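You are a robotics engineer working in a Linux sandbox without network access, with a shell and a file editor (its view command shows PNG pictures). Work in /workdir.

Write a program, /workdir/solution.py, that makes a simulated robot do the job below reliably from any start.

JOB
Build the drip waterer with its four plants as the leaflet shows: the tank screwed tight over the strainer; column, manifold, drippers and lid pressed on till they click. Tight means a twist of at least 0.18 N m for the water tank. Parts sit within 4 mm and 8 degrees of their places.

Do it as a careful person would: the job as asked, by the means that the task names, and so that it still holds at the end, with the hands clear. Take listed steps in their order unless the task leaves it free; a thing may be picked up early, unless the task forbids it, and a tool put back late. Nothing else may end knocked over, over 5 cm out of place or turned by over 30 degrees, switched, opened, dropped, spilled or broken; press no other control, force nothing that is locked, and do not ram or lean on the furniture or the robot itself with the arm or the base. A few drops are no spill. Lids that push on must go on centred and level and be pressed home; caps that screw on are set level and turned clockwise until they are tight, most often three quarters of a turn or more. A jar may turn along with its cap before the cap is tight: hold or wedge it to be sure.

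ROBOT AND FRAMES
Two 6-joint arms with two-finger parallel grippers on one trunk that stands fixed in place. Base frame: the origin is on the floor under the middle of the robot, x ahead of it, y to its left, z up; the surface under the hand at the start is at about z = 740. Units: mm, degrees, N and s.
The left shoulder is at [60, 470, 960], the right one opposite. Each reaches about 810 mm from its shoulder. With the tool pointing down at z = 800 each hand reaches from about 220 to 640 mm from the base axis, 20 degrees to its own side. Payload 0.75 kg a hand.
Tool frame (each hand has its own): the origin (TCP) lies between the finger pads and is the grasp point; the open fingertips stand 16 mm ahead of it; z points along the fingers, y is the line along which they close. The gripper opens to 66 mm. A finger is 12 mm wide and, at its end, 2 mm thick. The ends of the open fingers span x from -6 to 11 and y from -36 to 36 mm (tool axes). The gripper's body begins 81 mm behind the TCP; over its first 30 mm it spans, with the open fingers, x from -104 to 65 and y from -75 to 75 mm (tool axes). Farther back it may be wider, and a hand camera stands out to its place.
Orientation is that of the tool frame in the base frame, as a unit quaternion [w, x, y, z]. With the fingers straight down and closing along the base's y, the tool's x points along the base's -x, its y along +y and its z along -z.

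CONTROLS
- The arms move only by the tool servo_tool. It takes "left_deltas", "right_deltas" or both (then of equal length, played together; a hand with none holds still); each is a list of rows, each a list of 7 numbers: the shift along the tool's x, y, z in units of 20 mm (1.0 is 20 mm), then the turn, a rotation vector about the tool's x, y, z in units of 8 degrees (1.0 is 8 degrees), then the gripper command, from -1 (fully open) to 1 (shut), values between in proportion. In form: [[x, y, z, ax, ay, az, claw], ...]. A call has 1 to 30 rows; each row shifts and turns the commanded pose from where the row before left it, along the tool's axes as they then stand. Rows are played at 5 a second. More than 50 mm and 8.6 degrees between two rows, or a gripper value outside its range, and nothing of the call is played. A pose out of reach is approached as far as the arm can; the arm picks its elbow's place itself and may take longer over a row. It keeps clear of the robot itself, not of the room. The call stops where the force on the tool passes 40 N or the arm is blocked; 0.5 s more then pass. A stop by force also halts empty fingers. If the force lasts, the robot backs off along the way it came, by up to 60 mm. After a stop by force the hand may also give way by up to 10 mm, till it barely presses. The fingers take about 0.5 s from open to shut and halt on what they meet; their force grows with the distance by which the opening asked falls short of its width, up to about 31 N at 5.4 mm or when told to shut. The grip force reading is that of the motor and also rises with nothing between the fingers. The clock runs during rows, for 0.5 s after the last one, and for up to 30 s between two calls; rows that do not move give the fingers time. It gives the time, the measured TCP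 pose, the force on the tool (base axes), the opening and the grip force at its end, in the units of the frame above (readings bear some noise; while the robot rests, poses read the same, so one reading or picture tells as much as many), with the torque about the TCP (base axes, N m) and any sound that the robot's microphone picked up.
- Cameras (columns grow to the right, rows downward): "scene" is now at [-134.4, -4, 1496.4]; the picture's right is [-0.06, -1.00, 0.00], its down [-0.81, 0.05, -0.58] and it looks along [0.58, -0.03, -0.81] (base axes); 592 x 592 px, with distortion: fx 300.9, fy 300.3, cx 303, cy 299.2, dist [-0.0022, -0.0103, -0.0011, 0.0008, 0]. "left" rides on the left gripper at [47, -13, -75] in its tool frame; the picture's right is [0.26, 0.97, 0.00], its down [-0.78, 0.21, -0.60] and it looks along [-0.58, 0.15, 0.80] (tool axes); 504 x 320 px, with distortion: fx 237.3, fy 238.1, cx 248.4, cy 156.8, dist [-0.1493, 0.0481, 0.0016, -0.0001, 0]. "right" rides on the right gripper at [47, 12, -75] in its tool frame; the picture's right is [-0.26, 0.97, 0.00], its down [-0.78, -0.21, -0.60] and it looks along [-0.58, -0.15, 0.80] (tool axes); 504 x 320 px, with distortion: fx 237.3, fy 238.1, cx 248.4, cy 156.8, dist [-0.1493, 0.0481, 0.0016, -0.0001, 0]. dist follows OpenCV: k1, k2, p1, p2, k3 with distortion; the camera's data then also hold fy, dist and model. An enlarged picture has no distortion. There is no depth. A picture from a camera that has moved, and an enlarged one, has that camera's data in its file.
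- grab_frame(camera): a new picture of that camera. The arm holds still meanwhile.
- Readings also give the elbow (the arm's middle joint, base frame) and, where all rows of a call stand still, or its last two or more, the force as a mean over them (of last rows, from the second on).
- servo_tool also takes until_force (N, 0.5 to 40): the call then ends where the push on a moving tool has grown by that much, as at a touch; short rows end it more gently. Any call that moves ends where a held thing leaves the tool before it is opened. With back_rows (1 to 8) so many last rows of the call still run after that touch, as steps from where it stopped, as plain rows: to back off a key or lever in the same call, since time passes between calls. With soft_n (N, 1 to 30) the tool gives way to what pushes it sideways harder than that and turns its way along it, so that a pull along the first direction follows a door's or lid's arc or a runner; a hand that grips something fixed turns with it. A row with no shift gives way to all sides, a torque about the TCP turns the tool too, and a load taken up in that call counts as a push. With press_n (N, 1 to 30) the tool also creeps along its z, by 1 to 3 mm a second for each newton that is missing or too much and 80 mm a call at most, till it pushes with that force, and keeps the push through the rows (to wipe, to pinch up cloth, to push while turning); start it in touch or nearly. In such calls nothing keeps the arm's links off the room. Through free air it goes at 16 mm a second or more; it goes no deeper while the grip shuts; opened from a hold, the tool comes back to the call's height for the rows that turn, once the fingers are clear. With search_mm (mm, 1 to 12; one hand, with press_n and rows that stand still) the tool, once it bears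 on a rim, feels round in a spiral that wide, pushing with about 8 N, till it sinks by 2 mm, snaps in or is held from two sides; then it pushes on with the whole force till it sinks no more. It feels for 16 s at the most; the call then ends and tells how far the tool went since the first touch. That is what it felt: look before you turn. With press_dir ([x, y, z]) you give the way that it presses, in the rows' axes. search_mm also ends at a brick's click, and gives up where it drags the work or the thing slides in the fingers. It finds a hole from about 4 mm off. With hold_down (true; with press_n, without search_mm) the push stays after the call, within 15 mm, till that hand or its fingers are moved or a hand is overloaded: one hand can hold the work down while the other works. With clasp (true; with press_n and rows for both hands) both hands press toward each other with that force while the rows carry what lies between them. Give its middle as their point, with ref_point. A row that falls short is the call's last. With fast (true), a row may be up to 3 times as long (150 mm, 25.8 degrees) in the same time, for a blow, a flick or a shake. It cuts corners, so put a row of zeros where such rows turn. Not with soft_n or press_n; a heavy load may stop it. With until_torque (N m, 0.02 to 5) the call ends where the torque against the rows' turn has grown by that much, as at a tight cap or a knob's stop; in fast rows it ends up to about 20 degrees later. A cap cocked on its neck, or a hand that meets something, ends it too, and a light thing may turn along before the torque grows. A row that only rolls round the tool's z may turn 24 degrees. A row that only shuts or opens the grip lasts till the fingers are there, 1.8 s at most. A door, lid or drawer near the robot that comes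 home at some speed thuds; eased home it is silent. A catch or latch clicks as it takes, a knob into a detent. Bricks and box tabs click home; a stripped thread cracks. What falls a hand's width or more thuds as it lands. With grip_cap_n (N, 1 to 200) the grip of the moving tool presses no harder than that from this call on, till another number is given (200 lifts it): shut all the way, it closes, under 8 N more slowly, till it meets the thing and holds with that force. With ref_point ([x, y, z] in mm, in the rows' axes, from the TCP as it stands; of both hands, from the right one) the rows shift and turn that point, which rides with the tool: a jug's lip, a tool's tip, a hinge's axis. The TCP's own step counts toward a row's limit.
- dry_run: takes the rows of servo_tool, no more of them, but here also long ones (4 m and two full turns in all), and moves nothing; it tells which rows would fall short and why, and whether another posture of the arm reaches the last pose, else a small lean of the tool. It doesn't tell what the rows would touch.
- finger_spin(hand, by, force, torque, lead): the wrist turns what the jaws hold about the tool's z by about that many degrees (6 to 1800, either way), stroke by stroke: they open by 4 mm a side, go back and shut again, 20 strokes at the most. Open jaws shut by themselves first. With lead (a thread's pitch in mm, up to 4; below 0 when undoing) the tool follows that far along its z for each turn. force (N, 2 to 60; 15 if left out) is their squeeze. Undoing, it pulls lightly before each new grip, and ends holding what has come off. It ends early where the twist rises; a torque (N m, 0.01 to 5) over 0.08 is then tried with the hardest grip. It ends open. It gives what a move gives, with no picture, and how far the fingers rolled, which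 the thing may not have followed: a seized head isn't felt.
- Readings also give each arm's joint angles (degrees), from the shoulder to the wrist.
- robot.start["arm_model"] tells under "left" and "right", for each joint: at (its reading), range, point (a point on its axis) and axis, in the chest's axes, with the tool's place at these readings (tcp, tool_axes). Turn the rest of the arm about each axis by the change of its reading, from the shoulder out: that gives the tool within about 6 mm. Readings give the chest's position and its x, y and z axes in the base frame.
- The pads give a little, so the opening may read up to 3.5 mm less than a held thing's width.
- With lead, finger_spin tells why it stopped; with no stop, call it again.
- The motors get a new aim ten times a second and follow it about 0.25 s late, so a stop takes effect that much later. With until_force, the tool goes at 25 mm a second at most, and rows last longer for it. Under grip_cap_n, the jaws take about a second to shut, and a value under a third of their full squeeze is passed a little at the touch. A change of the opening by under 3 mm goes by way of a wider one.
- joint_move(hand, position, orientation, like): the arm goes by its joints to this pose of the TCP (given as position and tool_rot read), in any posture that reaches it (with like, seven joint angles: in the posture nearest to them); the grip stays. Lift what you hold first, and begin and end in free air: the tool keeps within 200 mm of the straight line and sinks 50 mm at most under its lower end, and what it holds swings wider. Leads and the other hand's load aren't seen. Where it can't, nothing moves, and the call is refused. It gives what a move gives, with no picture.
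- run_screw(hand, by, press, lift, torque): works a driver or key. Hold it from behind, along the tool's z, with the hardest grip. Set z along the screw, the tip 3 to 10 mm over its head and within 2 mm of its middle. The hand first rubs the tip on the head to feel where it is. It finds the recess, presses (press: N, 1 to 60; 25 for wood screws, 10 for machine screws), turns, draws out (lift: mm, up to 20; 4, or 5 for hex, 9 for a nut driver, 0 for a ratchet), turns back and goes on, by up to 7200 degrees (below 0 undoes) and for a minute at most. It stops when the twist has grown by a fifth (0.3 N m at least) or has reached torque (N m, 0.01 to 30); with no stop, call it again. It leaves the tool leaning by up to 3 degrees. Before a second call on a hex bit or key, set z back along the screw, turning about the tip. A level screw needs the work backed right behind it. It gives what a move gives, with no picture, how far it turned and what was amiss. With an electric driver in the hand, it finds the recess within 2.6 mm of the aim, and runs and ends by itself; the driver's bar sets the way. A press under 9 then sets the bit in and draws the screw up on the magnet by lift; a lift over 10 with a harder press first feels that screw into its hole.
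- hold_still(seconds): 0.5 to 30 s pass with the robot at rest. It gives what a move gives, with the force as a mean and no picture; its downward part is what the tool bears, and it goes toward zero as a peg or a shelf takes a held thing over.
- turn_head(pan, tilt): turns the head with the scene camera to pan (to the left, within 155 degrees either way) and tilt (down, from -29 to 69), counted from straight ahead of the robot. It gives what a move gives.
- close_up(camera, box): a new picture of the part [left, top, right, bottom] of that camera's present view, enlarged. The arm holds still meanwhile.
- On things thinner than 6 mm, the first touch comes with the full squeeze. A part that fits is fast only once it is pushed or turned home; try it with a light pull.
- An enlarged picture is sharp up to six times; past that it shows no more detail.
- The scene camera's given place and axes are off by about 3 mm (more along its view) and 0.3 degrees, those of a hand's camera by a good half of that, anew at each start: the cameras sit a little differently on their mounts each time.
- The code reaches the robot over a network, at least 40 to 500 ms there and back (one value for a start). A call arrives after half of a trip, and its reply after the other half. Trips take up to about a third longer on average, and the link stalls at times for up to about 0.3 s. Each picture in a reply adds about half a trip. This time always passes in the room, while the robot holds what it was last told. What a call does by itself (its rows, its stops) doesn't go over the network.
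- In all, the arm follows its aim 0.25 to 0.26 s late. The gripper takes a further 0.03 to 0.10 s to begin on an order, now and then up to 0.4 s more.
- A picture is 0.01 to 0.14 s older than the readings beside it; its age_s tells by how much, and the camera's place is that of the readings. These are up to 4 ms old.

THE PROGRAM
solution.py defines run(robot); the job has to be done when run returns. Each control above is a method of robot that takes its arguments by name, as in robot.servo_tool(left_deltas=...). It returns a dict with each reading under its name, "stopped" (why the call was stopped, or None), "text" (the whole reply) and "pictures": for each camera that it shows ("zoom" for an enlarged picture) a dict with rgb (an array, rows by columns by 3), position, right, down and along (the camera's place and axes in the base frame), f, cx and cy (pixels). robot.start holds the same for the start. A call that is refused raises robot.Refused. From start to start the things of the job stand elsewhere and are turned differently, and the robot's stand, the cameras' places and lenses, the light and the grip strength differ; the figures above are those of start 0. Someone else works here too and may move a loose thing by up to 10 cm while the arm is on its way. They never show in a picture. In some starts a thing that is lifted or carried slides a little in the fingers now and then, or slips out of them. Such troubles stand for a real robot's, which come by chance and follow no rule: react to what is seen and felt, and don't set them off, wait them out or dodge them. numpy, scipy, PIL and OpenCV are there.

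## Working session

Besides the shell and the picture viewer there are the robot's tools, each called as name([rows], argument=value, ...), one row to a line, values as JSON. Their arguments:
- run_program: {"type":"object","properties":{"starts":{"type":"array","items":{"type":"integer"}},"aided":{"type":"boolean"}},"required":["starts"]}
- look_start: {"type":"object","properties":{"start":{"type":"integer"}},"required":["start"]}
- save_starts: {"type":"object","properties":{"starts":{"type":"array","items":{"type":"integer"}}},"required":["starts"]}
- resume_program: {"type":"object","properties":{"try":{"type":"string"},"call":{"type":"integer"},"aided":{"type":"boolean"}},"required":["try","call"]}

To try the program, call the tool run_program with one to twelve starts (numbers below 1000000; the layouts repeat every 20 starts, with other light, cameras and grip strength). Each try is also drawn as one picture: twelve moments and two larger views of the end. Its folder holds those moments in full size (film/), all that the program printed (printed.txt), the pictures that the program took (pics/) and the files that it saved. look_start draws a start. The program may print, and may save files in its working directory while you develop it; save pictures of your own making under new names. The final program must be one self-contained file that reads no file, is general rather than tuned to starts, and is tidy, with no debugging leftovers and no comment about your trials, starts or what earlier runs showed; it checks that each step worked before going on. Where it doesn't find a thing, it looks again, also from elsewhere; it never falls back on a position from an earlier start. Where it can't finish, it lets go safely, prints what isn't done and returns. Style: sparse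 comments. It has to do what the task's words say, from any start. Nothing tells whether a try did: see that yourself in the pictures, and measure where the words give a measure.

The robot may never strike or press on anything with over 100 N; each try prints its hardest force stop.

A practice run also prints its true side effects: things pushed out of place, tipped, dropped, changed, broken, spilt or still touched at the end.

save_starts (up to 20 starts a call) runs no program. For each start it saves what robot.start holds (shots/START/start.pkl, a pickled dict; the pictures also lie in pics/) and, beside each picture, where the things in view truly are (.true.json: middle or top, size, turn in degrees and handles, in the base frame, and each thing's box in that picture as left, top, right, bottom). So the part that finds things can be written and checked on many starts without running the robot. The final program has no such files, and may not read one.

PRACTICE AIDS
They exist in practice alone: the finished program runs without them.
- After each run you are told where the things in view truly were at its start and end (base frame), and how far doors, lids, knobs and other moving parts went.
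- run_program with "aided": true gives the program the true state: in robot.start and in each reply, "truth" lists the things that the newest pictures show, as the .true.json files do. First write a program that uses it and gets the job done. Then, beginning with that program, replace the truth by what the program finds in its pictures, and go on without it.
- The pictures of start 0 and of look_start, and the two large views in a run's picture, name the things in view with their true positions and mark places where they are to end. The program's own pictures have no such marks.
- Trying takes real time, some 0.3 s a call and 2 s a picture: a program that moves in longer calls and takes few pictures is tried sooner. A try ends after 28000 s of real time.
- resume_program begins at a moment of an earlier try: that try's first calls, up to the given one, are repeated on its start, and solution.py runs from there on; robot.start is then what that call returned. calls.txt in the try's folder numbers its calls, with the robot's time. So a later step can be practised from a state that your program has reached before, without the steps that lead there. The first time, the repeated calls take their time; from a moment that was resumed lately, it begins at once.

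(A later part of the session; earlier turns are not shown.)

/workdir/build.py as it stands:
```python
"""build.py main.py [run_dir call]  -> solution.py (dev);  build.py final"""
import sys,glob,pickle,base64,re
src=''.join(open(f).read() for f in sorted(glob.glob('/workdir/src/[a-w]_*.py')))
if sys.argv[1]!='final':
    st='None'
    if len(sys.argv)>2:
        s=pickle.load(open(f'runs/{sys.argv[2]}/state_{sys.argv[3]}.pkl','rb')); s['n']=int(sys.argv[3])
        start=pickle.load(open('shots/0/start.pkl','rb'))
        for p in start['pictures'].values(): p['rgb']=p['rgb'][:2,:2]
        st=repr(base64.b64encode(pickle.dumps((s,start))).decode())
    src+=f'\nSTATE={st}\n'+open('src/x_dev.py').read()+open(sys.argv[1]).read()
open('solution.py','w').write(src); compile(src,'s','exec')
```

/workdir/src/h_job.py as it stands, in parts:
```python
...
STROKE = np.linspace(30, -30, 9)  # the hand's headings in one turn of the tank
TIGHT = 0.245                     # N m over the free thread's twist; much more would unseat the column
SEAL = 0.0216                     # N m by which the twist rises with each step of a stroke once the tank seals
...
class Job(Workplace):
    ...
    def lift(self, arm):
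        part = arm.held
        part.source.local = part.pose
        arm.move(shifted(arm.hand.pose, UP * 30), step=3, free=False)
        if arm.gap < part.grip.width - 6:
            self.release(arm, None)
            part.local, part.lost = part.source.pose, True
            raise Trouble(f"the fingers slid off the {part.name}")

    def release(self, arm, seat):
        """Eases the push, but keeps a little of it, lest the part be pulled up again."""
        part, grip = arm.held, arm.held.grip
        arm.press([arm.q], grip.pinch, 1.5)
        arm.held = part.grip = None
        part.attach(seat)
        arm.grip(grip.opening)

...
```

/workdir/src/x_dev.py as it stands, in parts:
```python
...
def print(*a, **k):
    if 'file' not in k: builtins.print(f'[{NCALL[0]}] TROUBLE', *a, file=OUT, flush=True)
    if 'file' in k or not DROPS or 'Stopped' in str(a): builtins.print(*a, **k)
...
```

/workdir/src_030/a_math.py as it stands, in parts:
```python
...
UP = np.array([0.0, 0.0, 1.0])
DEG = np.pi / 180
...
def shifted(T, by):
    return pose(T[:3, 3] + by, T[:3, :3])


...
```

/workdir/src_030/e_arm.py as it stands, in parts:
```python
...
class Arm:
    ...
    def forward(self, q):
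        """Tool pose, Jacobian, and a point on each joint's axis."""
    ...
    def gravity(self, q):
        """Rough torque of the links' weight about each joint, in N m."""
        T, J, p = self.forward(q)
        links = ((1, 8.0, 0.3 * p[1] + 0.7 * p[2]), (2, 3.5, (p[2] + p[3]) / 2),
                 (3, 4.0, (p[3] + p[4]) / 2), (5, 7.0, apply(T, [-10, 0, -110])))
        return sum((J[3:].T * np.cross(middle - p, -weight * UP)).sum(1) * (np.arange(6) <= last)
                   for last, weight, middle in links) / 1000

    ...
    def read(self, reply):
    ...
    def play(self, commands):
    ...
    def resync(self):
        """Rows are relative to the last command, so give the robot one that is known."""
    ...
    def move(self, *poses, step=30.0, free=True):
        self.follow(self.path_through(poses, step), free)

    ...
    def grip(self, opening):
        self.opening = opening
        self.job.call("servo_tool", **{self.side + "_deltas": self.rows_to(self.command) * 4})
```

```bash
cd /workdir; for s in 27 36; do echo == $s; grep "SLID\|TROUBLE\|INSPECT pot\|LOWER pot\|SEEK\|!!\|Error" runs/040_start$s/log.txt | cut -c1-120; done
```

```text
== 27
[69] !! servo_tool 134.1 ['heard: snap']
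[95] SLID 17.926804603609092 40.0
[101] INSPECT pot [-0.8  0.7 28.7][-1.5  1.4 -0.1] inhand [16.2 -0.7  8.2][ 1.   0.5 -1.7] crown [0. 0. 0.][0. 0. 0.] t 
[106] INSPECT pot [-0.9 -0.1 16.6][0.6 0.1 0.4] inhand [16.1 -0.3  8.7][ 0.8  0.3 -1.3] crown [0. 0. 0.][0. 0. 0.] t 197
[116] LOWER pot [ 0.2 -0.   0. ][-0.2 -0.   0.2] inhand [16.1 -0.3  8.7][ 0.8  0.3 -1.3] crown [0. 0. 0.][0. 0. 0.] t 21
[122] INSPECT pot [0.8 0.7 0.1][ 0.1 -0.3 -0. ] inhand  crown [0. 0. 0.][0. 0. 0.] t 218.5
[140] SLID 20.868945615770986 39.6
[145] INSPECT pot [-0.8 -3.7 30.6][-1.5  1.3 -0.3] inhand [-2.  -1.9 -0. ][ 0.8 -1.2 -1.4] crown [0. 0. 0.][0. 0. 0.] t 
[148] INSPECT pot [ 0.4 -0.4  8. ][-0.1  1.4 -0.3] inhand [18.9  0.2  9.5][ 0.6  0.2 -1. ] crown [0. 0. 0.][0. 0. 0.] t 
[157] INSPECT pot [-0.1  0.6 16.6][ 0.5 -0.1 -0.3] inhand [19.   0.   9.7][ 0.7  0.4 -1.2] crown [0. 0. 0.][0. 0. 0.] t 
[162] LOWER pot [ 0.1 -0.1  0. ][-0.1  0.2  0.1] inhand [19.   0.   9.7][ 0.7  0.4 -1.2] crown [0. 0. 0.][0. 0. 0.] t 28
[168] INSPECT pot [-0.5 -0.4  0.4][-0.1 -0.1  0. ] inhand  crown [0. 0. 0.][0. 0. 0.] t 292.9
[182] SLID 22.63278137803079 35.9
[187] INSPECT pot [-3.3  1.  12. ][-0.3 -1.8  0.1] inhand [15.9 -2.8 13.7][-1.1 -0.2  1.1] crown [0. 0. 0.][0. 0. 0.] t 
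[192] INSPECT pot [-0.4 -0.4 15.3][-0.1  0.3 -0. ] inhand [15.7 -2.8 14. ][-1.  -0.5  1. ] crown [0. 0. 0.][0. 0. 0.] t 
[197] LOWER pot [ 0.2 -0.6  0. ][-0.2  0.  -0.1] inhand [15.7 -2.8 14. ][-1.  -0.5  1. ] crown [0. 0. 0.][0. 0. 0.] t 34
[203] INSPECT pot [ 0.4 -0.4  0.4][-0.1 -0.3 -0. ] inhand  crown [0. 0. 0.][0. 0. 0.] t 354.4
[217] SLID 22.5480521949857 32.9
[222] INSPECT pot [-1.2  2.1  5.4][-1.5  0.1 -0. ] inhand [15.3  0.2 15.4][ 0.4 -1.6 -0.4] crown [0. 0. 0.][0. 0. 0.] t 
[227] INSPECT pot [ 0.6 -0.2 15.8][-1.  -0.1 -0.5] inhand [14.8  0.1 16.1][ 0.6 -2.5 -0.6] crown [0. 0. 0.][0. 0. 0.] t 
[235] LOWER pot [ 0.1 -1.  -0.2][-0.2  0.   0. ] inhand [14.8  0.1 16.1][ 0.6 -2.5 -0.6] crown [0. 0. 0.][0. 0. 0.] t 41
[241] INSPECT pot [ 0.4 -0.9  0.3][ 0.  -0.2 -0. ] inhand  crown [0. 0. 0.][0. 0. 0.] t 423.3
[241] TROUBLE Stopped enough
== 36
[62] !! servo_tool 125.0 ['heard: snap']
[83] SLID 18.37854193028397 30.6
[86] TROUBLE pot: the fingers slid off the pot
[98] TROUBLE pot: the pot or a part beside it is not where it was
[109] SEEK found pot mid [489.7 317.1 783.3] tilt 1 dir -164 24.0s [('plant', [489.0, 323.0, 783.0]), ('plant', [472.0, 
[127] INSPECT pot [ 0.   1.6 32.4][ 0.6  0.6 -0.3] inhand [ 1.   1.6 -0.5][-0.2  0.8  0.3] crown [0. 0. 0.][0. 0. 0.] t 
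[133] INSPECT pot [-0.6 -0.1 15.6][ 0.1  0.4 -0.1] inhand [ 1.   1.6 -0.6][-0.2  0.8  0.4] crown [0. 0. 0.][0. 0. 0.] t 
[138] LOWER pot [ 0.3 -0.9  0.1][ 0.  -0.  -0.3] inhand [ 1.   1.6 -0.6][-0.2  0.8  0.4] crown [0. 0. 0.][0. 0. 0.] t 29
[144] INSPECT pot [ 0.7 -1.1  0.5][ 0.  -0.2  0. ] inhand  crown [0. 0. 0.][0. 0. 0.] t 299.3
[161] SLID 19.018369669249207 31.0
[167] INSPECT pot [ 0.3  2.5 10.7][-0.1  1.7 -0.1] inhand [15.5  1.   8.4][ 0.9  0.  -1.5] crown [0. 0. 0.][0. 0. 0.] t 
[172] INSPECT pot [ 0.2  0.5 14.3][ 0.2  0.2 -0.3] inhand [15.5  1.   8.6][ 0.9  0.1 -1.6] crown [0. 0. 0.][0. 0. 0.] t 
[176] LOWER pot [ 0.4 -0.  -0.3][0.1 0.2 0. ] inhand [15.5  1.   8.6][ 0.9  0.1 -1.6] crown [0. 0. 0.][0. 0. 0.] t 357.2
[182] INSPECT pot [ 0.7 -1.8  0.5][ 0.2 -0.5 -0. ] inhand  crown [0. 0. 0.][0. 0. 0.] t 363.2
[196] SLID 18.915634691846936 28.8
[201] INSPECT pot [-4.4 -1.7 23.5][-4.4  2.2  0.1] inhand [ 8.5 -4.3  2.3][ 3.2  0.3 -3.2] crown [0. 0. 0.][0. 0. 0.] t 
[204] INSPECT pot [-2.3 -2.1 13.5][-3.9 -0.2  0.1] inhand [13.7 -3.7 10.9][ 2.2 -1.6 -2.2] crown [0. 0. 0.][0. 0. 0.] t 
[212] INSPECT pot [-0.4 -1.5 15.9][-1.3  1.   0.4] inhand [13.8 -4.4 11.2][ 2.8 -1.8 -2.8] crown [0. 0. 0.][0. 0. 0.] t 
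[215] INSPECT pot [ 0.5 -0.5 15.2][-0.2 -0.   0.1] inhand [13.8 -4.5 11.2][ 2.9 -1.9 -2.9] crown [0. 0. 0.][0. 0. 0.] t 
[222] LOWER pot [ 0.2 -0.3  0.5][-0.  -0.1 -0.1] inhand [13.8 -4.5 11.2][ 2.9 -1.9 -2.9] crown [0. 0. 0.][0. 0. 0.] t 42
[228] INSPECT pot [ 0.2 -0.6  0.5][ 0.  -0.4  0. ] inhand  crown [0. 0. 0.][0. 0. 0.] t 433.0
[245] SLID 19.186649832437595 28.8
[250] INSPECT pot [-5.7  0.  12.9][-4.4  5.2 -0.1] inhand [13.8 -6.9 12.2][ 4.7 -2.4 -4.7] crown [0. 0. 0.][0. 0. 0.] t 
[256] INSPECT pot [-0.6  0.3 14.3][-0.2  0.3  0.2] inhand [13.9 -7.2 12.1][ 4.9 -2.3 -4.9] crown [0. 0. 0.][0. 0. 0.] t 
[266] LOWER pot [ 0.4 -1.3  0. ][-0.3 -0.3 -0.4] inhand [13.9 -7.2 12.1][ 4.9 -2.3 -4.9] crown [0. 0. 0.][0. 0. 0.] t 49
[272] INSPECT pot [-0.1 -1.4  0.5][ 0. -0.  0.] inhand  crown [0. 0. 0.][0. 0. 0.] t 503.8
[272] TROUBLE Stopped enough
```

```bash
cd /workdir && python - <<'E'
s=open('src/h_job.py').read()
a='''        if arm.gap < part.grip.width - 6:
            self.release(arm, None)
'''
assert s.count(a)==1
s=s.replace(a,'''        if arm.gap < part.grip.width - 6:
            arm.move(shifted(arm.hand.pose, -UP * 10), step=3, free=False)
            self.release(arm, None)
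''')
open('src/h_job.py','w').write(s)
E
python build.py m9.py && cp -r src src_041
```

```text
(no output)
```

run_program(starts=[50,51,52,53,54,55,56,57])

```text
start 50: the program ran to its end; ended at 1304 s after 721 calls; force stops 0; side effects: none; picture: runs/041_start50/film.png
truly, at the start (base frame, mm): potted jade plant middle [475.0, 353.0, 783.0], turned -93.0 degrees; potted jade plant middle [470.0, 273.0, 783.0], turned -93.0 degrees; potted jade plant middle [575.0, 347.0, 783.0], turned -93.0 degrees; potted jade plant middle [570.0, 267.0, 783.0], turned -93.0 degrees; yellow strainer middle [382.0, -438.0, 778.0], turned -96.0 degrees; square column middle [515.0, 195.0, 797.0], turned -93.0 degrees; cross manifold middle [543.0, -394.0, 768.0], turned -96.0 degrees; red dripper middle [403.0, -239.0, 772.0], turned -96.0 degrees; red dripper middle [398.0, -289.0, 772.0], turned -96.0 degrees; red dripper middle [393.0, -339.0, 772.0], turned -96.0 degrees; red dripper middle [388.0, -389.0, 772.0], turned -96.0 degrees; water tank middle [612.0, -261.0, 789.0], turned -96.0 degrees; tank lid middle [492.0, -248.0, 763.0], turned -96.0 degrees; waterer base middle [525.0, -15.0, 757.0], turned -90.0 degrees; waterer parts board middle [502.0, -350.0, 758.0], turned -96.0 degrees; waterer pot board middle [520.0, 270.0, 754.0], turned -93.0 degrees
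truly, at the end (base frame, mm): potted jade plant middle [525.0, -84.0, 786.0], turned -37.0 degrees; potted jade plant middle [595.0, -15.0, 786.0], turned -89.0 degrees; potted jade plant middle [456.0, -15.0, 786.0], turned -63.0 degrees; potted jade plant middle [525.0, 55.0, 786.0], turned -52.0 degrees; yellow strainer middle [525.0, -14.0, 875.0], turned 4.0 degrees; square column middle [525.0, -14.0, 802.0], turned 180.0 degrees; cross manifold middle [525.0, -14.0, 855.0], turned 0.0 degrees; red dripper middle [455.0, -14.0, 858.0], turned -126.0 degrees; red dripper middle [524.0, -84.0, 858.0], turned -136.0 degrees; red dripper middle [525.0, 56.0, 858.0], turned -16.0 degrees; water tank middle [525.0, -14.0, 903.0], turned -53.0 degrees; tank lid middle [525.0, -14.0, 949.0], turned -127.0 degrees; waterer parts board middle [502.0, -350.0, 758.0], turned -96.0 degrees; waterer pot board middle [520.0, 270.0, 754.0], turned -93.0 degrees

start 51: the program ran to its end; ended at 1192 s after 726 calls; force stops 0; side effects: none; picture: runs/041_start51/film.png
truly, at the start (base frame, mm): potted jade plant middle [434.0, 351.0, 783.0], turned -96.0 degrees; potted jade plant middle [426.0, 272.0, 783.0], turned -96.0 degrees; potted jade plant middle [533.0, 341.0, 783.0], turned -96.0 degrees; potted jade plant middle [525.0, 262.0, 783.0], turned -96.0 degrees; yellow strainer middle [394.0, -432.0, 778.0], turned -97.0 degrees; square column middle [468.0, 192.0, 797.0], turned -96.0 degrees; cross manifold middle [555.0, -392.0, 768.0], turned -97.0 degrees; red dripper middle [419.0, -234.0, 772.0], turned -97.0 degrees; red dripper middle [413.0, -283.0, 772.0], turned -97.0 degrees; red dripper middle [407.0, -333.0, 772.0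], turned -97.0 degrees; red dripper middle [400.0, -382.0, 772.0], turned -97.0 degrees; water tank middle [628.0, -260.0, 789.0], turned -97.0 degrees; tank lid middle [509.0, -245.0, 763.0], turned -97.0 degrees; waterer base middle [525.0, -15.0, 757.0], turned -90.0 degrees; waterer parts board middle [516.0, -347.0, 758.0], turned -97.0 degrees; waterer pot board middle [476.0, 267.0, 754.0], turned -96.0 degrees
truly, at the end (base frame, mm): potted jade plant middle [524.0, -85.0, 786.0], turned -50.0 degrees; potted jade plant middle [594.0, -15.0, 786.0], turned 154.0 degrees; potted jade plant middle [455.0, -15.0, 786.0], turned -147.0 degrees; potted jade plant middle [527.0, 56.0, 786.0], turned -125.0 degrees; yellow strainer middle [525.0, -14.0, 875.0], turned 2.0 degrees; square column middle [525.0, -14.0, 802.0], turned 180.0 degrees; cross manifold middle [525.0, -14.0, 855.0], turned -91.0 degrees; red dripper middle [523.0, -84.0, 858.0], turned -138.0 degrees; red dripper middle [455.0, -13.0, 858.0], turned -29.0 degrees; red dripper middle [526.0, 56.0, 858.0], turned -18.0 degrees; water tank middle [525.0, -14.0, 903.0], turned -88.0 degrees; tank lid middle [525.0, -14.0, 949.0], turned -118.0 degrees; waterer parts board middle [515.0, -347.0, 758.0], turned -97.0 degrees; waterer pot board middle [476.0, 267.0, 754.0], turned -96.0 degrees
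pot: the pot or a part beside it is not where it was

start 52: the program ran to its end; ended at 1442 s after 740 calls; force stops 0; side effects: none; picture: runs/041_start52/film.png
truly, at the start (base frame, mm): potted jade plant middle [475.0, 350.0, 783.0], turned -90.0 degrees; potted jade plant middle [475.0, 270.0, 783.0], turned -90.0 degrees; potted jade plant middle [575.0, 350.0, 783.0], turned -90.0 degrees; potted jade plant middle [575.0, 270.0, 783.0], turned -90.0 degrees; yellow strainer middle [425.0, -412.0, 778.0], turned -90.0 degrees; square column middle [525.0, 195.0, 797.0], turned -90.0 degrees; cross manifold middle [581.0, -353.0, 768.0], turned -90.0 degrees; red dripper middle [427.0, -212.0, 772.0], turned -90.0 degrees; red dripper middle [426.0, -262.0, 772.0], turned -90.0 degrees; red dripper middle [426.0, -312.0, 772.0], turned -90.0 degrees; red dripper middle [426.0, -362.0, 772.0], turned -90.0 degrees; water tank middle [637.0, -213.0, 789.0], turned -90.0 degrees; tank lid middle [517.0, -212.0, 763.0], turned -90.0 degrees; waterer pot board middle [525.0, 270.0, 754.0], turned -90.0 degrees; waterer base middle [525.0, -15.0, 757.0], turned -90.0 degrees; waterer parts board middle [536.0, -313.0, 758.0], turned -90.0 degrees
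truly, at the end (base frame, mm): potted jade plant middle [525.0, -85.0, 786.0], turned -35.0 degrees; potted jade plant middle [595.0, -16.0, 786.0], turned -84.0 degrees; potted jade plant middle [455.0, -14.0, 786.0], turned -65.0 degrees; potted jade plant middle [526.0, 55.0, 786.0], turned -50.0 degrees; yellow strainer middle [525.0, -14.0, 875.0], turned -99.0 degrees; square column middle [525.0, -14.0, 802.0], turned 179.0 degrees; cross manifold middle [525.0, -14.0, 855.0], turned -91.0 degrees; red dripper middle [455.0, -13.0, 858.0], turned -31.0 degrees; red dripper middle [524.0, -84.0, 858.0], turned -31.0 degrees; red dripper middle [526.0, 56.0, 858.0], turned -124.0 degrees; water tank middle [525.0, -14.0, 903.0], turned -44.0 degrees; tank lid middle [525.0, -14.0, 949.0], turned -130.0 degrees; waterer parts board middle [536.0, -313.0, 758.0], turned -90.0 degrees; waterer pot board middle [525.0, 270.0, 754.0], turned -90.0 degrees

start 53: the program ran to its end; ended at 1575 s after 767 calls; force stops 0; side effects: none; picture: runs/041_start53/film.png
truly, at the start (base frame, mm): potted jade plant middle [485.0, 349.0, 783.0], turned -91.0 degrees; potted jade plant middle [484.0, 269.0, 783.0], turned -91.0 degrees; potted jade plant middle [585.0, 348.0, 783.0], turned -91.0 degrees; potted jade plant middle [584.0, 268.0, 783.0], turned -91.0 degrees; yellow strainer middle [409.0, -432.0, 778.0], turned -87.0 degrees; square column middle [533.0, 193.0, 797.0], turned -91.0 degrees; cross manifold middle [561.0, -364.0, 768.0], turned -87.0 degrees; red dripper middle [399.0, -232.0, 772.0], turned -87.0 degrees; red dripper middle [402.0, -282.0, 772.0], turned -87.0 degrees; red dripper middle [404.0, -332.0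, 772.0], turned -87.0 degrees; red dripper middle [407.0, -382.0, 772.0], turned -87.0 degrees; water tank middle [609.0, -222.0, 789.0], turned -87.0 degrees; tank lid middle [489.0, -228.0, 763.0], turned -87.0 degrees; waterer parts board middle [514.0, -327.0, 758.0], turned -87.0 degrees; waterer base middle [525.0, -15.0, 757.0], turned -90.0 degrees
truly, at the end (base frame, mm): potted jade plant middle [524.0, -84.0, 786.0], turned -35.0 degrees; potted jade plant middle [595.0, -14.0, 786.0], turned -30.0 degrees; potted jade plant middle [455.0, -15.0, 786.0], turned -70.0 degrees; potted jade plant middle [525.0, 55.0, 786.0], turned -124.0 degrees; yellow strainer middle [524.0, -14.0, 875.0], turned -9.0 degrees; square column middle [524.0, -14.0, 802.0], turned 180.0 degrees; cross manifold middle [524.0, -14.0, 855.0], turned -91.0 degrees; red dripper middle [524.0, -84.0, 858.0], turned -128.0 degrees; red dripper middle [454.0, -14.0, 858.0], turned -118.0 degrees; red dripper middle [525.0, 56.0, 858.0], turned -8.0 degrees; water tank middle [524.0, -14.0, 903.0], turned -86.0 degrees; tank lid middle [524.0, -14.0, 949.0], turned -27.0 degrees; waterer parts board middle [514.0, -327.0, 758.0], turned -87.0 degrees; waterer pot board middle [534.0, 268.0, 754.0], turned -91.0 degrees
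pot: the left arm was stopped: stopped in row 16 (left hand): the held thing left the tool; the commanded pose is now the measured one
pot: the left arm was stopped: stopped in row 8 (left hand): the held thing left the tool; the commanded pose is now the measured one

start 54: the program ran to its end; ended at 1413 s after 751 calls; force stops 0; side effects: none; picture: runs/041_start54/film.png
truly, at the start (base frame, mm): potted jade plant middle [490.0, 351.0, 783.0], turned -96.0 degrees; potted jade plant middle [482.0, 271.0, 783.0], turned -96.0 degrees; potted jade plant middle [590.0, 340.0, 783.0], turned -96.0 degrees; potted jade plant middle [581.0, 261.0, 783.0], turned -96.0 degrees; yellow strainer middle [406.0, -416.0, 778.0], turned -87.0 degrees; square column middle [524.0, 191.0, 797.0], turned -96.0 degrees; cross manifold middle [557.0, -347.0, 768.0], turned -87.0 degrees; red dripper middle [394.0, -216.0, 772.0], turned -87.0 degrees; red dripper middle [397.0, -266.0, 772.0], turned -87.0 degrees; red dripper middle [400.0, -316.0, 772.0], turned -87.0 degrees; red dripper middle [403.0, -366.0, 772.0], turned -87.0 degrees; water tank middle [603.0, -204.0, 789.0], turned -87.0 degrees; tank lid middle [484.0, -211.0, 763.0], turned -87.0 degrees; waterer parts board middle [510.0, -309.0, 758.0], turned -87.0 degrees; waterer base middle [525.0, -15.0, 757.0], turned -90.0 degrees; waterer pot board middle [532.0, 266.0, 754.0], turned -96.0 degrees
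truly, at the end (base frame, mm): potted jade plant middle [524.0, -84.0, 786.0], turned -56.0 degrees; potted jade plant middle [455.0, -13.0, 786.0], turned 169.0 degrees; potted jade plant middle [526.0, 56.0, 786.0], turned -170.0 degrees; yellow strainer middle [525.0, -14.0, 875.0], turned 11.0 degrees; square column middle [525.0, -14.0, 802.0], turned 179.0 degrees; cross manifold middle [525.0, -14.0, 855.0], turned -1.0 degrees; red dripper middle [524.0, -84.0, 858.0], turned -38.0 degrees; red dripper middle [455.0, -13.0, 858.0], turned -17.0 degrees; red dripper middle [595.0, -15.0, 858.0], turned -27.0 degrees; red dripper middle [525.0, 56.0, 858.0], turned -17.0 degrees; water tank middle [525.0, -14.0, 903.0], turned -30.0 degrees; tank lid middle [525.0, -14.0, 949.0], turned -127.0 degrees; waterer parts board middle [510.0, -309.0, 758.0], turned -87.0 degrees; waterer pot board middle [532.0, 266.0, 754.0], turned -96.0 degrees

start 55: the program ran to its end; ended at 1273 s after 716 calls; force stops 0; side effects: none; picture: runs/041_start55/film.png
truly, at the start (base frame, mm): potted jade plant middle [480.0, 340.0, 783.0], turned -85.0 degrees; potted jade plant middle [487.0, 260.0, 783.0], turned -85.0 degrees; potted jade plant middle [579.0, 349.0, 783.0], turned -85.0 degrees; potted jade plant middle [586.0, 269.0, 783.0], turned -85.0 degrees; yellow strainer middle [406.0, -435.0, 778.0], turned -95.0 degrees; square column middle [543.0, 190.0, 797.0], turned -85.0 degrees; cross manifold middle [566.0, -390.0, 768.0], turned -95.0 degrees; red dripper middle [425.0, -236.0, 772.0], turned -95.0 degrees; red dripper middle [420.0, -286.0, 772.0], turned -95.0 degrees; red dripper middle [415.0, -335.0, 772.0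], turned -95.0 degrees; red dripper middle [410.0, -385.0, 772.0], turned -95.0 degrees; water tank middle [634.0, -256.0, 789.0], turned -95.0 degrees; tank lid middle [514.0, -244.0, 763.0], turned -95.0 degrees; waterer parts board middle [525.0, -346.0, 758.0], turned -95.0 degrees; waterer base middle [525.0, -15.0, 757.0], turned -90.0 degrees; waterer pot board middle [536.0, 265.0, 754.0], turned -85.0 degrees
truly, at the end (base frame, mm): potted jade plant middle [524.0, -86.0, 786.0], turned -25.0 degrees; potted jade plant middle [595.0, -15.0, 786.0], turned -81.0 degrees; potted jade plant middle [456.0, -15.0, 786.0], turned -60.0 degrees; potted jade plant middle [526.0, 55.0, 786.0], turned -45.0 degrees; yellow strainer middle [525.0, -14.0, 875.0], turned 6.0 degrees; square column middle [525.0, -14.0, 802.0], turned -180.0 degrees; cross manifold middle [525.0, -14.0, 855.0], turned -1.0 degrees; red dripper middle [455.0, -14.0, 858.0], turned -35.0 degrees; red dripper middle [524.0, -84.0, 858.0], turned -46.0 degrees; red dripper middle [526.0, 56.0, 858.0], turned -16.0 degrees; water tank middle [525.0, -14.0, 903.0], turned -36.0 degrees; tank lid middle [525.0, -14.0, 949.0], turned -129.0 degrees; waterer parts board middle [525.0, -346.0, 758.0], turned -95.0 degrees; waterer pot board middle [536.0, 265.0, 754.0], turned -85.0 degrees

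start 56: the program ran to its end; ended at 1299 s after 703 calls; force stops 0; side effects: none; picture: runs/041_start56/film.png
truly, at the start (base frame, mm): potted jade plant middle [473.0, 347.0, 783.0], turned -90.0 degrees; potted jade plant middle [472.0, 267.0, 783.0], turned -90.0 degrees; potted jade plant middle [573.0, 346.0, 783.0], turned -90.0 degrees; potted jade plant middle [572.0, 266.0, 783.0], turned -90.0 degrees; yellow strainer middle [382.0, -449.0, 778.0], turned -93.0 degrees; square column middle [522.0, 192.0, 797.0], turned -90.0 degrees; cross manifold middle [540.0, -398.0, 768.0], turned -93.0 degrees; red dripper middle [393.0, -250.0, 772.0], turned -93.0 degrees; red dripper middle [391.0, -299.0, 772.0], turned -93.0 degrees; red dripper middle [388.0, -349.0, 772.0], turned -93.0 degrees; red dripper middle [385.0, -399.0, 772.0], turned -93.0 degrees; water tank middle [603.0, -261.0, 789.0], turned -93.0 degrees; tank lid middle [483.0, -255.0, 763.0], turned -93.0 degrees; waterer parts board middle [498.0, -356.0, 758.0], turned -93.0 degrees; waterer base middle [525.0, -15.0, 757.0], turned -90.0 degrees; waterer pot board middle [522.0, 267.0, 754.0], turned -90.0 degrees
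truly, at the end (base frame, mm): potted jade plant middle [524.0, -84.0, 786.0], turned -140.0 degrees; potted jade plant middle [595.0, -15.0, 786.0], turned -175.0 degrees; potted jade plant middle [455.0, -14.0, 786.0], turned -66.0 degrees; potted jade plant middle [526.0, 56.0, 786.0], turned -106.0 degrees; yellow strainer middle [524.0, -14.0, 875.0], turned 5.0 degrees; square column middle [524.0, -14.0, 802.0], turned 179.0 degrees; cross manifold middle [524.0, -14.0, 855.0], turned -1.0 degrees; red dripper middle [523.0, -84.0, 858.0], turned -35.0 degrees; red dripper middle [454.0, -13.0, 858.0], turned -122.0 degrees; red dripper middle [526.0, 56.0, 858.0], turned -17.0 degrees; water tank middle [524.0, -14.0, 903.0], turned -21.0 degrees; tank lid middle [524.0, -14.0, 949.0], turned -115.0 degrees; waterer parts board middle [499.0, -355.0, 758.0], turned -93.0 degrees; waterer pot board middle [522.0, 267.0, 754.0], turned -90.0 degrees

start 57: the program ran to its end; ended at 1392 s after 786 calls; force stops 0; side effects: none; picture: runs/041_start57/film.png
truly, at the start (base frame, mm): potted jade plant middle [474.0, 347.0, 783.0], turned -89.0 degrees; potted jade plant middle [476.0, 267.0, 783.0], turned -89.0 degrees; potted jade plant middle [574.0, 350.0, 783.0], turned -89.0 degrees; potted jade plant middle [576.0, 270.0, 783.0], turned -89.0 degrees; yellow strainer middle [425.0, -453.0, 778.0], turned -91.0 degrees; square column middle [528.0, 194.0, 797.0], turned -89.0 degrees; cross manifold middle [581.0, -396.0, 768.0], turned -91.0 degrees; red dripper middle [429.0, -253.0, 772.0], turned -91.0 degrees; red dripper middle [428.0, -303.0, 772.0], turned -91.0 degrees; red dripper middle [427.0, -353.0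, 772.0], turned -91.0 degrees; red dripper middle [426.0, -403.0, 772.0], turned -91.0 degrees; water tank middle [639.0, -257.0, 789.0], turned -91.0 degrees; tank lid middle [519.0, -255.0, 763.0], turned -91.0 degrees; waterer parts board middle [537.0, -355.0, 758.0], turned -91.0 degrees; waterer base middle [525.0, -15.0, 757.0], turned -90.0 degrees
truly, at the end (base frame, mm): potted jade plant middle [526.0, -85.0, 786.0], turned -94.0 degrees; potted jade plant middle [455.0, -16.0, 786.0], turned -63.0 degrees; potted jade plant middle [524.0, 55.0, 786.0], turned -103.0 degrees; yellow strainer middle [524.0, -14.0, 875.0], turned -101.0 degrees; square column middle [524.0, -14.0, 802.0], turned 180.0 degrees; cross manifold middle [524.0, -14.0, 855.0], turned -90.0 degrees; red dripper middle [454.0, -15.0, 858.0], turned -22.0 degrees; red dripper middle [525.0, -84.0, 858.0], turned -120.0 degrees; red dripper middle [524.0, 56.0, 858.0], turned -123.0 degrees; water tank middle [524.0, -14.0, 903.0], turned -33.0 degrees; tank lid middle [524.0, -14.0, 949.0], turned -121.0 degrees; waterer parts board middle [535.0, -356.0, 758.0], turned -91.0 degrees; waterer pot board middle [526.0, 269.0, 754.0], turned -89.0 degrees
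pot: the pot or a part beside it is not where it was
pot: the fingers missed the pot
```

```bash
cd /workdir; for f in runs/041_*/log.txt; do echo == $f; grep "TROUBLE\|SEEK\|pop\|thud\|Error\|LEFT" $f | cut -c1-120; echo "snaps $(grep -c snap $f)"; grep FEEL $f | tail -2 | cut -c1-140; done
```

```text
== runs/041_start50/log.txt
[721] LEFT []
snaps 7
[661] FEEL False [ 0.05 -0.02 -0.01  0.01  0.01  0.    0.01  0.06] level 0.06
[674] FEEL True [ 0.16 -0.06  0.22  0.23  0.22  0.26] level 0.258
== runs/041_start51/log.txt
[77] TROUBLE pot: the pot or a part beside it is not where it was
[87] SEEK found pot mid [481.2 334.1 783.3] tilt 0 dir -150 27.6s []
[726] LEFT []
snaps 7
[662] FEEL False [ 0.02  0.02  0.03 -0.01  0.    0.02 -0.01 -0.03] level 0.0
[679] FEEL True [-0.04  0.   -0.01  0.04  0.01  0.15  0.15  0.18  0.23  0.25  0.28] level 0.254
== runs/041_start52/log.txt
[740] LEFT []
snaps 7
[681] FEEL False [ 0.01  0.    0.   -0.01 -0.02 -0.04  0.07  0.16] level 0.158
[692] FEEL True [0.24 0.21 0.27 0.31] level 0.264
== runs/041_start53/log.txt
[122] !! servo_tool 263.6 ['heard: thud', 'stopped in row 16 (left hand): the held thing left the tool; the commanded po
[123] TROUBLE pot: the left arm was stopped: stopped in row 16 (left hand): the held thing left the tool; the commanded 
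[133] SEEK found pot mid [472.3 103.2 762.7] tilt 82 dir -155 27.2s []
[217] TROUBLE pot: the left arm was stopped: stopped in row 8 (left hand): the held thing left the tool; the commanded p
[227] SEEK found pot mid [648.5 262.1 764.2] tilt 105 dir 1 20.8s []
[767] LEFT []
snaps 7
[717] FEEL False [ 0.03  0.    0.01  0.02  0.02 -0.01  0.14  0.24] level 0.218
[724] FEEL True [0.28] level 0.25
== runs/041_start54/log.txt
[751] LEFT []
snaps 7
[687] FEEL False [-0.01 -0.01 -0.02  0.01 -0.15 -0.03 -0.04 -0.02] level 0.0
[705] FEEL True [ 0.03  0.01  0.05  0.01 -0.02  0.03  0.16  0.2   0.24  0.22  0.27] level 0.256
== runs/041_start55/log.txt
[716] LEFT []
snaps 7
[644] FEEL False [-0.14 -0.01  0.    0.02 -0.02  0.04  0.   -0.02] level 0.0
[663] FEEL True [-0.01  0.01  0.04  0.12  0.07  0.12  0.12  0.23  0.26  0.29] level 0.248
== runs/041_start56/log.txt
[703] LEFT []
snaps 7
[642] FEEL False [-0.03  0.02 -0.01  0.01  0.04 -0.04 -0.03  0.  ] level 0.0
[659] FEEL True [-0.07  0.    0.02  0.04  0.2   0.17  0.19  0.24  0.2   0.25] level 0.256
== runs/041_start57/log.txt
[81] TROUBLE pot: the pot or a part beside it is not where it was
[97] SEEK found pot mid [523.9 308.9 782.9] tilt 1 dir 64 41.3s []
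[115] TROUBLE pot: the fingers missed the pot
[125] SEEK found pot mid [533.  306.5 783.3] tilt 0 dir 44 27.8s []
[786] LEFT []
snaps 7
[726] FEEL False [ 0.01  0.01  0.01  0.03 -0.01 -0.03  0.11  0.22] level 0.19
[738] FEEL True [0.24 0.27] level 0.25
```

```bash
cd /workdir && cat > m15.py <<'E'
def main(job):
    arm = job.arms[1]
    arm.move(arm.parked, free=False); arm.resync()
    base = np.array([0, -25, 105, 0, 80, 0.]) * DEG
    rows = []
    for joint, posts in ((4, [(0, 85), (0, 60), (0, 40), (0, 15), (90, 60)]), (3, [(0, 80), (30, 80), (60, 80), (90, 80), (-90, 80)]), (5, [(0, 80), (90, 80)])):
        for roll, pitch in posts:
            q = base.copy(); q[3], q[4] = roll * DEG, pitch * DEG
            n = int(abs(q - arm.q).max() / DEG / 6) + 2
            arm.play(list(np.linspace(arm.q, q, n)[1:]) + [q])
            res = {1: [], -1: []}
            for way in (1, -1, 1, -1):
                e = np.eye(6)[joint] * way * DEG
                arm.play([q - 2 * e, q, q + 1 * e, q + 2 * e, q + 3 * e, q + 3 * e])
                J = arm.forward(arm.q)[1]
                tau = J.T @ np.r_[arm.force / 1000, arm.torque]
                res[way].append((tau[joint], (arm.q - q - 3 * e)[joint] / DEG))
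            a, b = np.mean(res[1], 0), np.mean(res[-1], 0)
            builtins.print(joint, roll, pitch, 'load %.2f fric %.3f mid %.3f | band %.2f sag %.2f' % (arm.gravity(q)[joint], (b - a)[0] / 2, (a + b)[0] / 2, (b - a)[1] / 2, (a + b)[1] / 2))
E
python build.py m15.py
```

```text
(no output)
```

run_program(starts=[42,36], aided=true)

```text
start 42: the program ran to its end; ended at 97 s after 49 calls; force stops 0; side effects: none; picture: runs/042_start42/film.png
truly, at the start (base frame, mm): potted jade plant middle [475.0, 350.0, 783.0], turned -90.0 degrees; potted jade plant middle [475.0, 270.0, 783.0], turned -90.0 degrees; potted jade plant middle [575.0, 350.0, 783.0], turned -90.0 degrees; potted jade plant middle [575.0, 270.0, 783.0], turned -90.0 degrees; yellow strainer middle [380.0, -435.0, 778.0], turned -97.0 degrees; square column middle [525.0, 195.0, 797.0], turned -90.0 degrees; cross manifold middle [541.0, -394.0, 768.0], turned -97.0 degrees; red dripper middle [404.0, -236.0, 772.0], turned -97.0 degrees; red dripper middle [398.0, -286.0, 772.0], turned -97.0 degrees; red dripper middle [392.0, -335.0, 772.0], turned -97.0 degrees; red dripper middle [386.0, -385.0, 772.0], turned -97.0 degrees; water tank middle [613.0, -262.0, 789.0], turned -97.0 degrees; tank lid middle [494.0, -247.0, 763.0], turned -97.0 degrees; waterer parts board middle [501.0, -349.0, 758.0], turned -97.0 degrees; waterer base middle [525.0, -15.0, 757.0], turned -90.0 degrees
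truly, at the end (base frame, mm): potted jade plant middle [475.0, 350.0, 783.0], turned -90.0 degrees; potted jade plant middle [475.0, 270.0, 783.0], turned -90.0 degrees; potted jade plant middle [575.0, 350.0, 783.0], turned -90.0 degrees; potted jade plant middle [575.0, 270.0, 783.0], turned -90.0 degrees; yellow strainer middle [380.0, -435.0, 778.0], turned -97.0 degrees; square column middle [525.0, 195.0, 797.0], turned -90.0 degrees; cross manifold middle [541.0, -394.0, 768.0], turned -97.0 degrees; red dripper middle [404.0, -236.0, 772.0], turned -97.0 degrees; red dripper middle [398.0, -286.0, 772.0], turned -97.0 degrees; red dripper middle [392.0, -335.0, 772.0], turned -97.0 degrees; red dripper middle [386.0, -385.0, 772.0], turned -97.0 degrees; water tank middle [613.0, -262.0, 789.0], turned -97.0 degrees; tank lid middle [494.0, -247.0, 763.0], turned -97.0 degrees; waterer base middle [525.0, -15.0, 757.0], turned -90.0 degrees
4 0 85 load 0.23 fric 1.186 mid -0.767 | band 0.35 sag -0.23
4 0 60 load 0.46 fric 0.524 mid -0.485 | band 0.33 sag -0.13
4 0 40 load 0.58 fric 0.211 mid -0.353 | band 0.27 sag -0.14
4 0 15 load 0.63 fric 0.660 mid -0.017 | band 0.37 sag -0.23
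4 90 60 load 0.09 fric 0.564 mid -0.243 | band 0.31 sag -0.20
3 0 80 load 0.00 fric 0.072 mid -0.089 | band 0.24 sag -0.09
3 30 80 load -0.30 fric 0.188 mid -0.115 | band 0.20 sag -0.20
3 60 80 load -0.52 fric 0.276 mid 0.036 | band 0.28 sag -0.34
3 90 80 load -0.60 fric 0.298 mid -0.091 | band 0.25 sag -0.36
he right arm was stopped: stopped in row 29 (right hand): the arm was blocked (hand on something outside); the commanded pose is now the measured one

start 36: the program ran to its end; ended at 97 s after 49 calls; force stops 0; side effects: none; picture: runs/042_start36/film.png
truly, at the start (base frame, mm): potted jade plant middle [473.0, 347.0, 783.0], turned -90.0 degrees; potted jade plant middle [472.0, 267.0, 783.0], turned -90.0 degrees; potted jade plant middle [573.0, 346.0, 783.0], turned -90.0 degrees; potted jade plant middle [572.0, 266.0, 783.0], turned -90.0 degrees; yellow strainer middle [382.0, -449.0, 778.0], turned -93.0 degrees; square column middle [522.0, 192.0, 797.0], turned -90.0 degrees; cross manifold middle [540.0, -398.0, 768.0], turned -93.0 degrees; red dripper middle [393.0, -250.0, 772.0], turned -93.0 degrees; red dripper middle [391.0, -299.0, 772.0], turned -93.0 degrees; red dripper middle [388.0, -349.0, 772.0], turned -93.0 degrees; red dripper middle [385.0, -399.0, 772.0], turned -93.0 degrees; water tank middle [603.0, -261.0, 789.0], turned -93.0 degrees; tank lid middle [483.0, -255.0, 763.0], turned -93.0 degrees; waterer parts board middle [498.0, -356.0, 758.0], turned -93.0 degrees; waterer base middle [525.0, -15.0, 757.0], turned -90.0 degrees; waterer pot board middle [522.0, 267.0, 754.0], turned -90.0 degrees
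truly, at the end (base frame, mm): potted jade plant middle [473.0, 347.0, 783.0], turned -90.0 degrees; potted jade plant middle [472.0, 267.0, 783.0], turned -90.0 degrees; potted jade plant middle [573.0, 346.0, 783.0], turned -90.0 degrees; potted jade plant middle [572.0, 266.0, 783.0], turned -90.0 degrees; yellow strainer middle [382.0, -449.0, 778.0], turned -93.0 degrees; square column middle [522.0, 192.0, 797.0], turned -90.0 degrees; cross manifold middle [540.0, -398.0, 768.0], turned -93.0 degrees; red dripper middle [393.0, -250.0, 772.0], turned -93.0 degrees; red dripper middle [391.0, -299.0, 772.0], turned -93.0 degrees; red dripper middle [388.0, -349.0, 772.0], turned -93.0 degrees; red dripper middle [385.0, -399.0, 772.0], turned -93.0 degrees; water tank middle [603.0, -261.0, 789.0], turned -93.0 degrees; tank lid middle [483.0, -255.0, 763.0], turned -93.0 degrees; waterer base middle [525.0, -15.0, 757.0], turned -90.0 degrees; waterer pot board middle [522.0, 267.0, 754.0], turned -90.0 degrees
4 0 85 load 0.23 fric 0.557 mid -0.875 | band 0.35 sag 0.11
4 0 60 load 0.46 fric 0.532 mid -1.025 | band 0.25 sag -0.01
4 0 40 load 0.58 fric 0.661 mid -0.929 | band 0.32 sag -0.23
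4 0 15 load 0.63 fric 0.001 mid 0.128 | band 0.25 sag -0.10
4 90 60 load 0.09 fric 0.245 mid 0.302 | band 0.29 sag 0.20
3 0 80 load 0.00 fric 0.018 mid 0.043 | band 0.18 sag 0.08
3 30 80 load -0.30 fric 0.043 mid 0.014 | band 0.27 sag -0.05
3 60 80 load -0.52 fric 0.228 mid -0.076 | band 0.24 sag -0.19
3 90 80 load -0.60 fric 0.012 mid 0.149 | band 0.26 sag -0.38
he right arm was stopped: stopped in row 28 (right hand): the arm was blocked (hand on something outside); the commanded pose is now the measured one
```

```bash
cd /workdir && sed -i 's/^TIGHT = 0.245                     #/TIGHT = 0.25                      #/' src/h_job.py && python build.py final && cp solution.py final_043.py && cp -r src src_043 && sed -n '/^TRIES/,/^class Job/p' solution.py && awk 'length>120' solution.py | wc -l && grep -c "open(\|pickle\|truth" solution.py; python -m pyflakes solution.py 2>&1 | head; grep -n "#" solution.py | cut -c1-150
```

```text
TRIES, SETBACKS = 7, 4
STROKE = np.linspace(30, -30, 9)  # the hand's headings in one turn of the tank
TIGHT = 0.25                      # N m over the free thread's twist; much more would unseat the column
SEAL = 0.0216                     # N m by which the twist rises with each step of a stroke once the tank seals


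def twist_reached(felt):
    """The present twist, from a ramp fitted to the noisy (step, twist) readings so far."""
    steps, twists = np.transpose(felt)
    levels = np.arange(0, 0.5, 0.002)
    ramps = np.maximum(levels[:, None] + SEAL * (steps - steps[-1]), 0)
    return levels[np.hypot(ramps - twists, 0.03).sum(1).argmin()]


class Job(Workplace):
0
0
python3.13: No module named pyflakes
24:# ---------------------------------------------------------------- geometry
101:# ------------------------------------------------------------------ shapes
177:        rays, length = rays / length[:, None], length - 15  # the eye may lie within its housing
309:    places: list         # on the base
310:    seat: float          # height of the foot when it is home
311:    stored: float        # height of the foot on its board
312:    depth: float         # from first entering to home
313:    width: float         # between the fingers
314:    grip: float          # height of the grasp
315:    pinch: tuple         # the point of the tool that holds it there
318:    push: float          # the hardest push that it gets, in N
356:# ------------------------------------------------------------------ vision
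416:        self.halo = 0.5 if camera.parent else 5.0  # from the head, the limbs' outlines are known less well
662:# -------------------------------------------------------------------- arms
666:REACH = 588.0          # from shoulder to wrist
667:DECK = (185.0, 858.0)  # the robot's platform, ahead and up
671:STIFFNESS = np.array([1.5, 3.5, 5.5, 1.0, 2.4, 0.4]) / DEG  # N m per radian
945:# ------------------------------------------------------------------- world
987:        self.crown = Body("crown", parent=self.base)  # all that the column carries
989:        self.tried = []  # wrist places that the present step has used
1134:# ---------------------------------------------------------------- planning
1138:    pose: np.ndarray     # the hand in the part's frame
1142:    askew: float         # by so many degrees the closing fingers turn the part
1385:# --------------------------------------------------------------------- job
1388:STROKE = np.linspace(30, -30, 9)  # the hand's headings in one turn of the tank
1389:TIGHT = 0.25                      # N m over the free thread's twist; much more would unseat the column
1390:SEAL = 0.0216                     # N m by which the twist rises with each step of a stroke once the tank seals
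1545:        turn = 0.15 if part.kind is COLUMN else 3  # flat fingers square the column up
```

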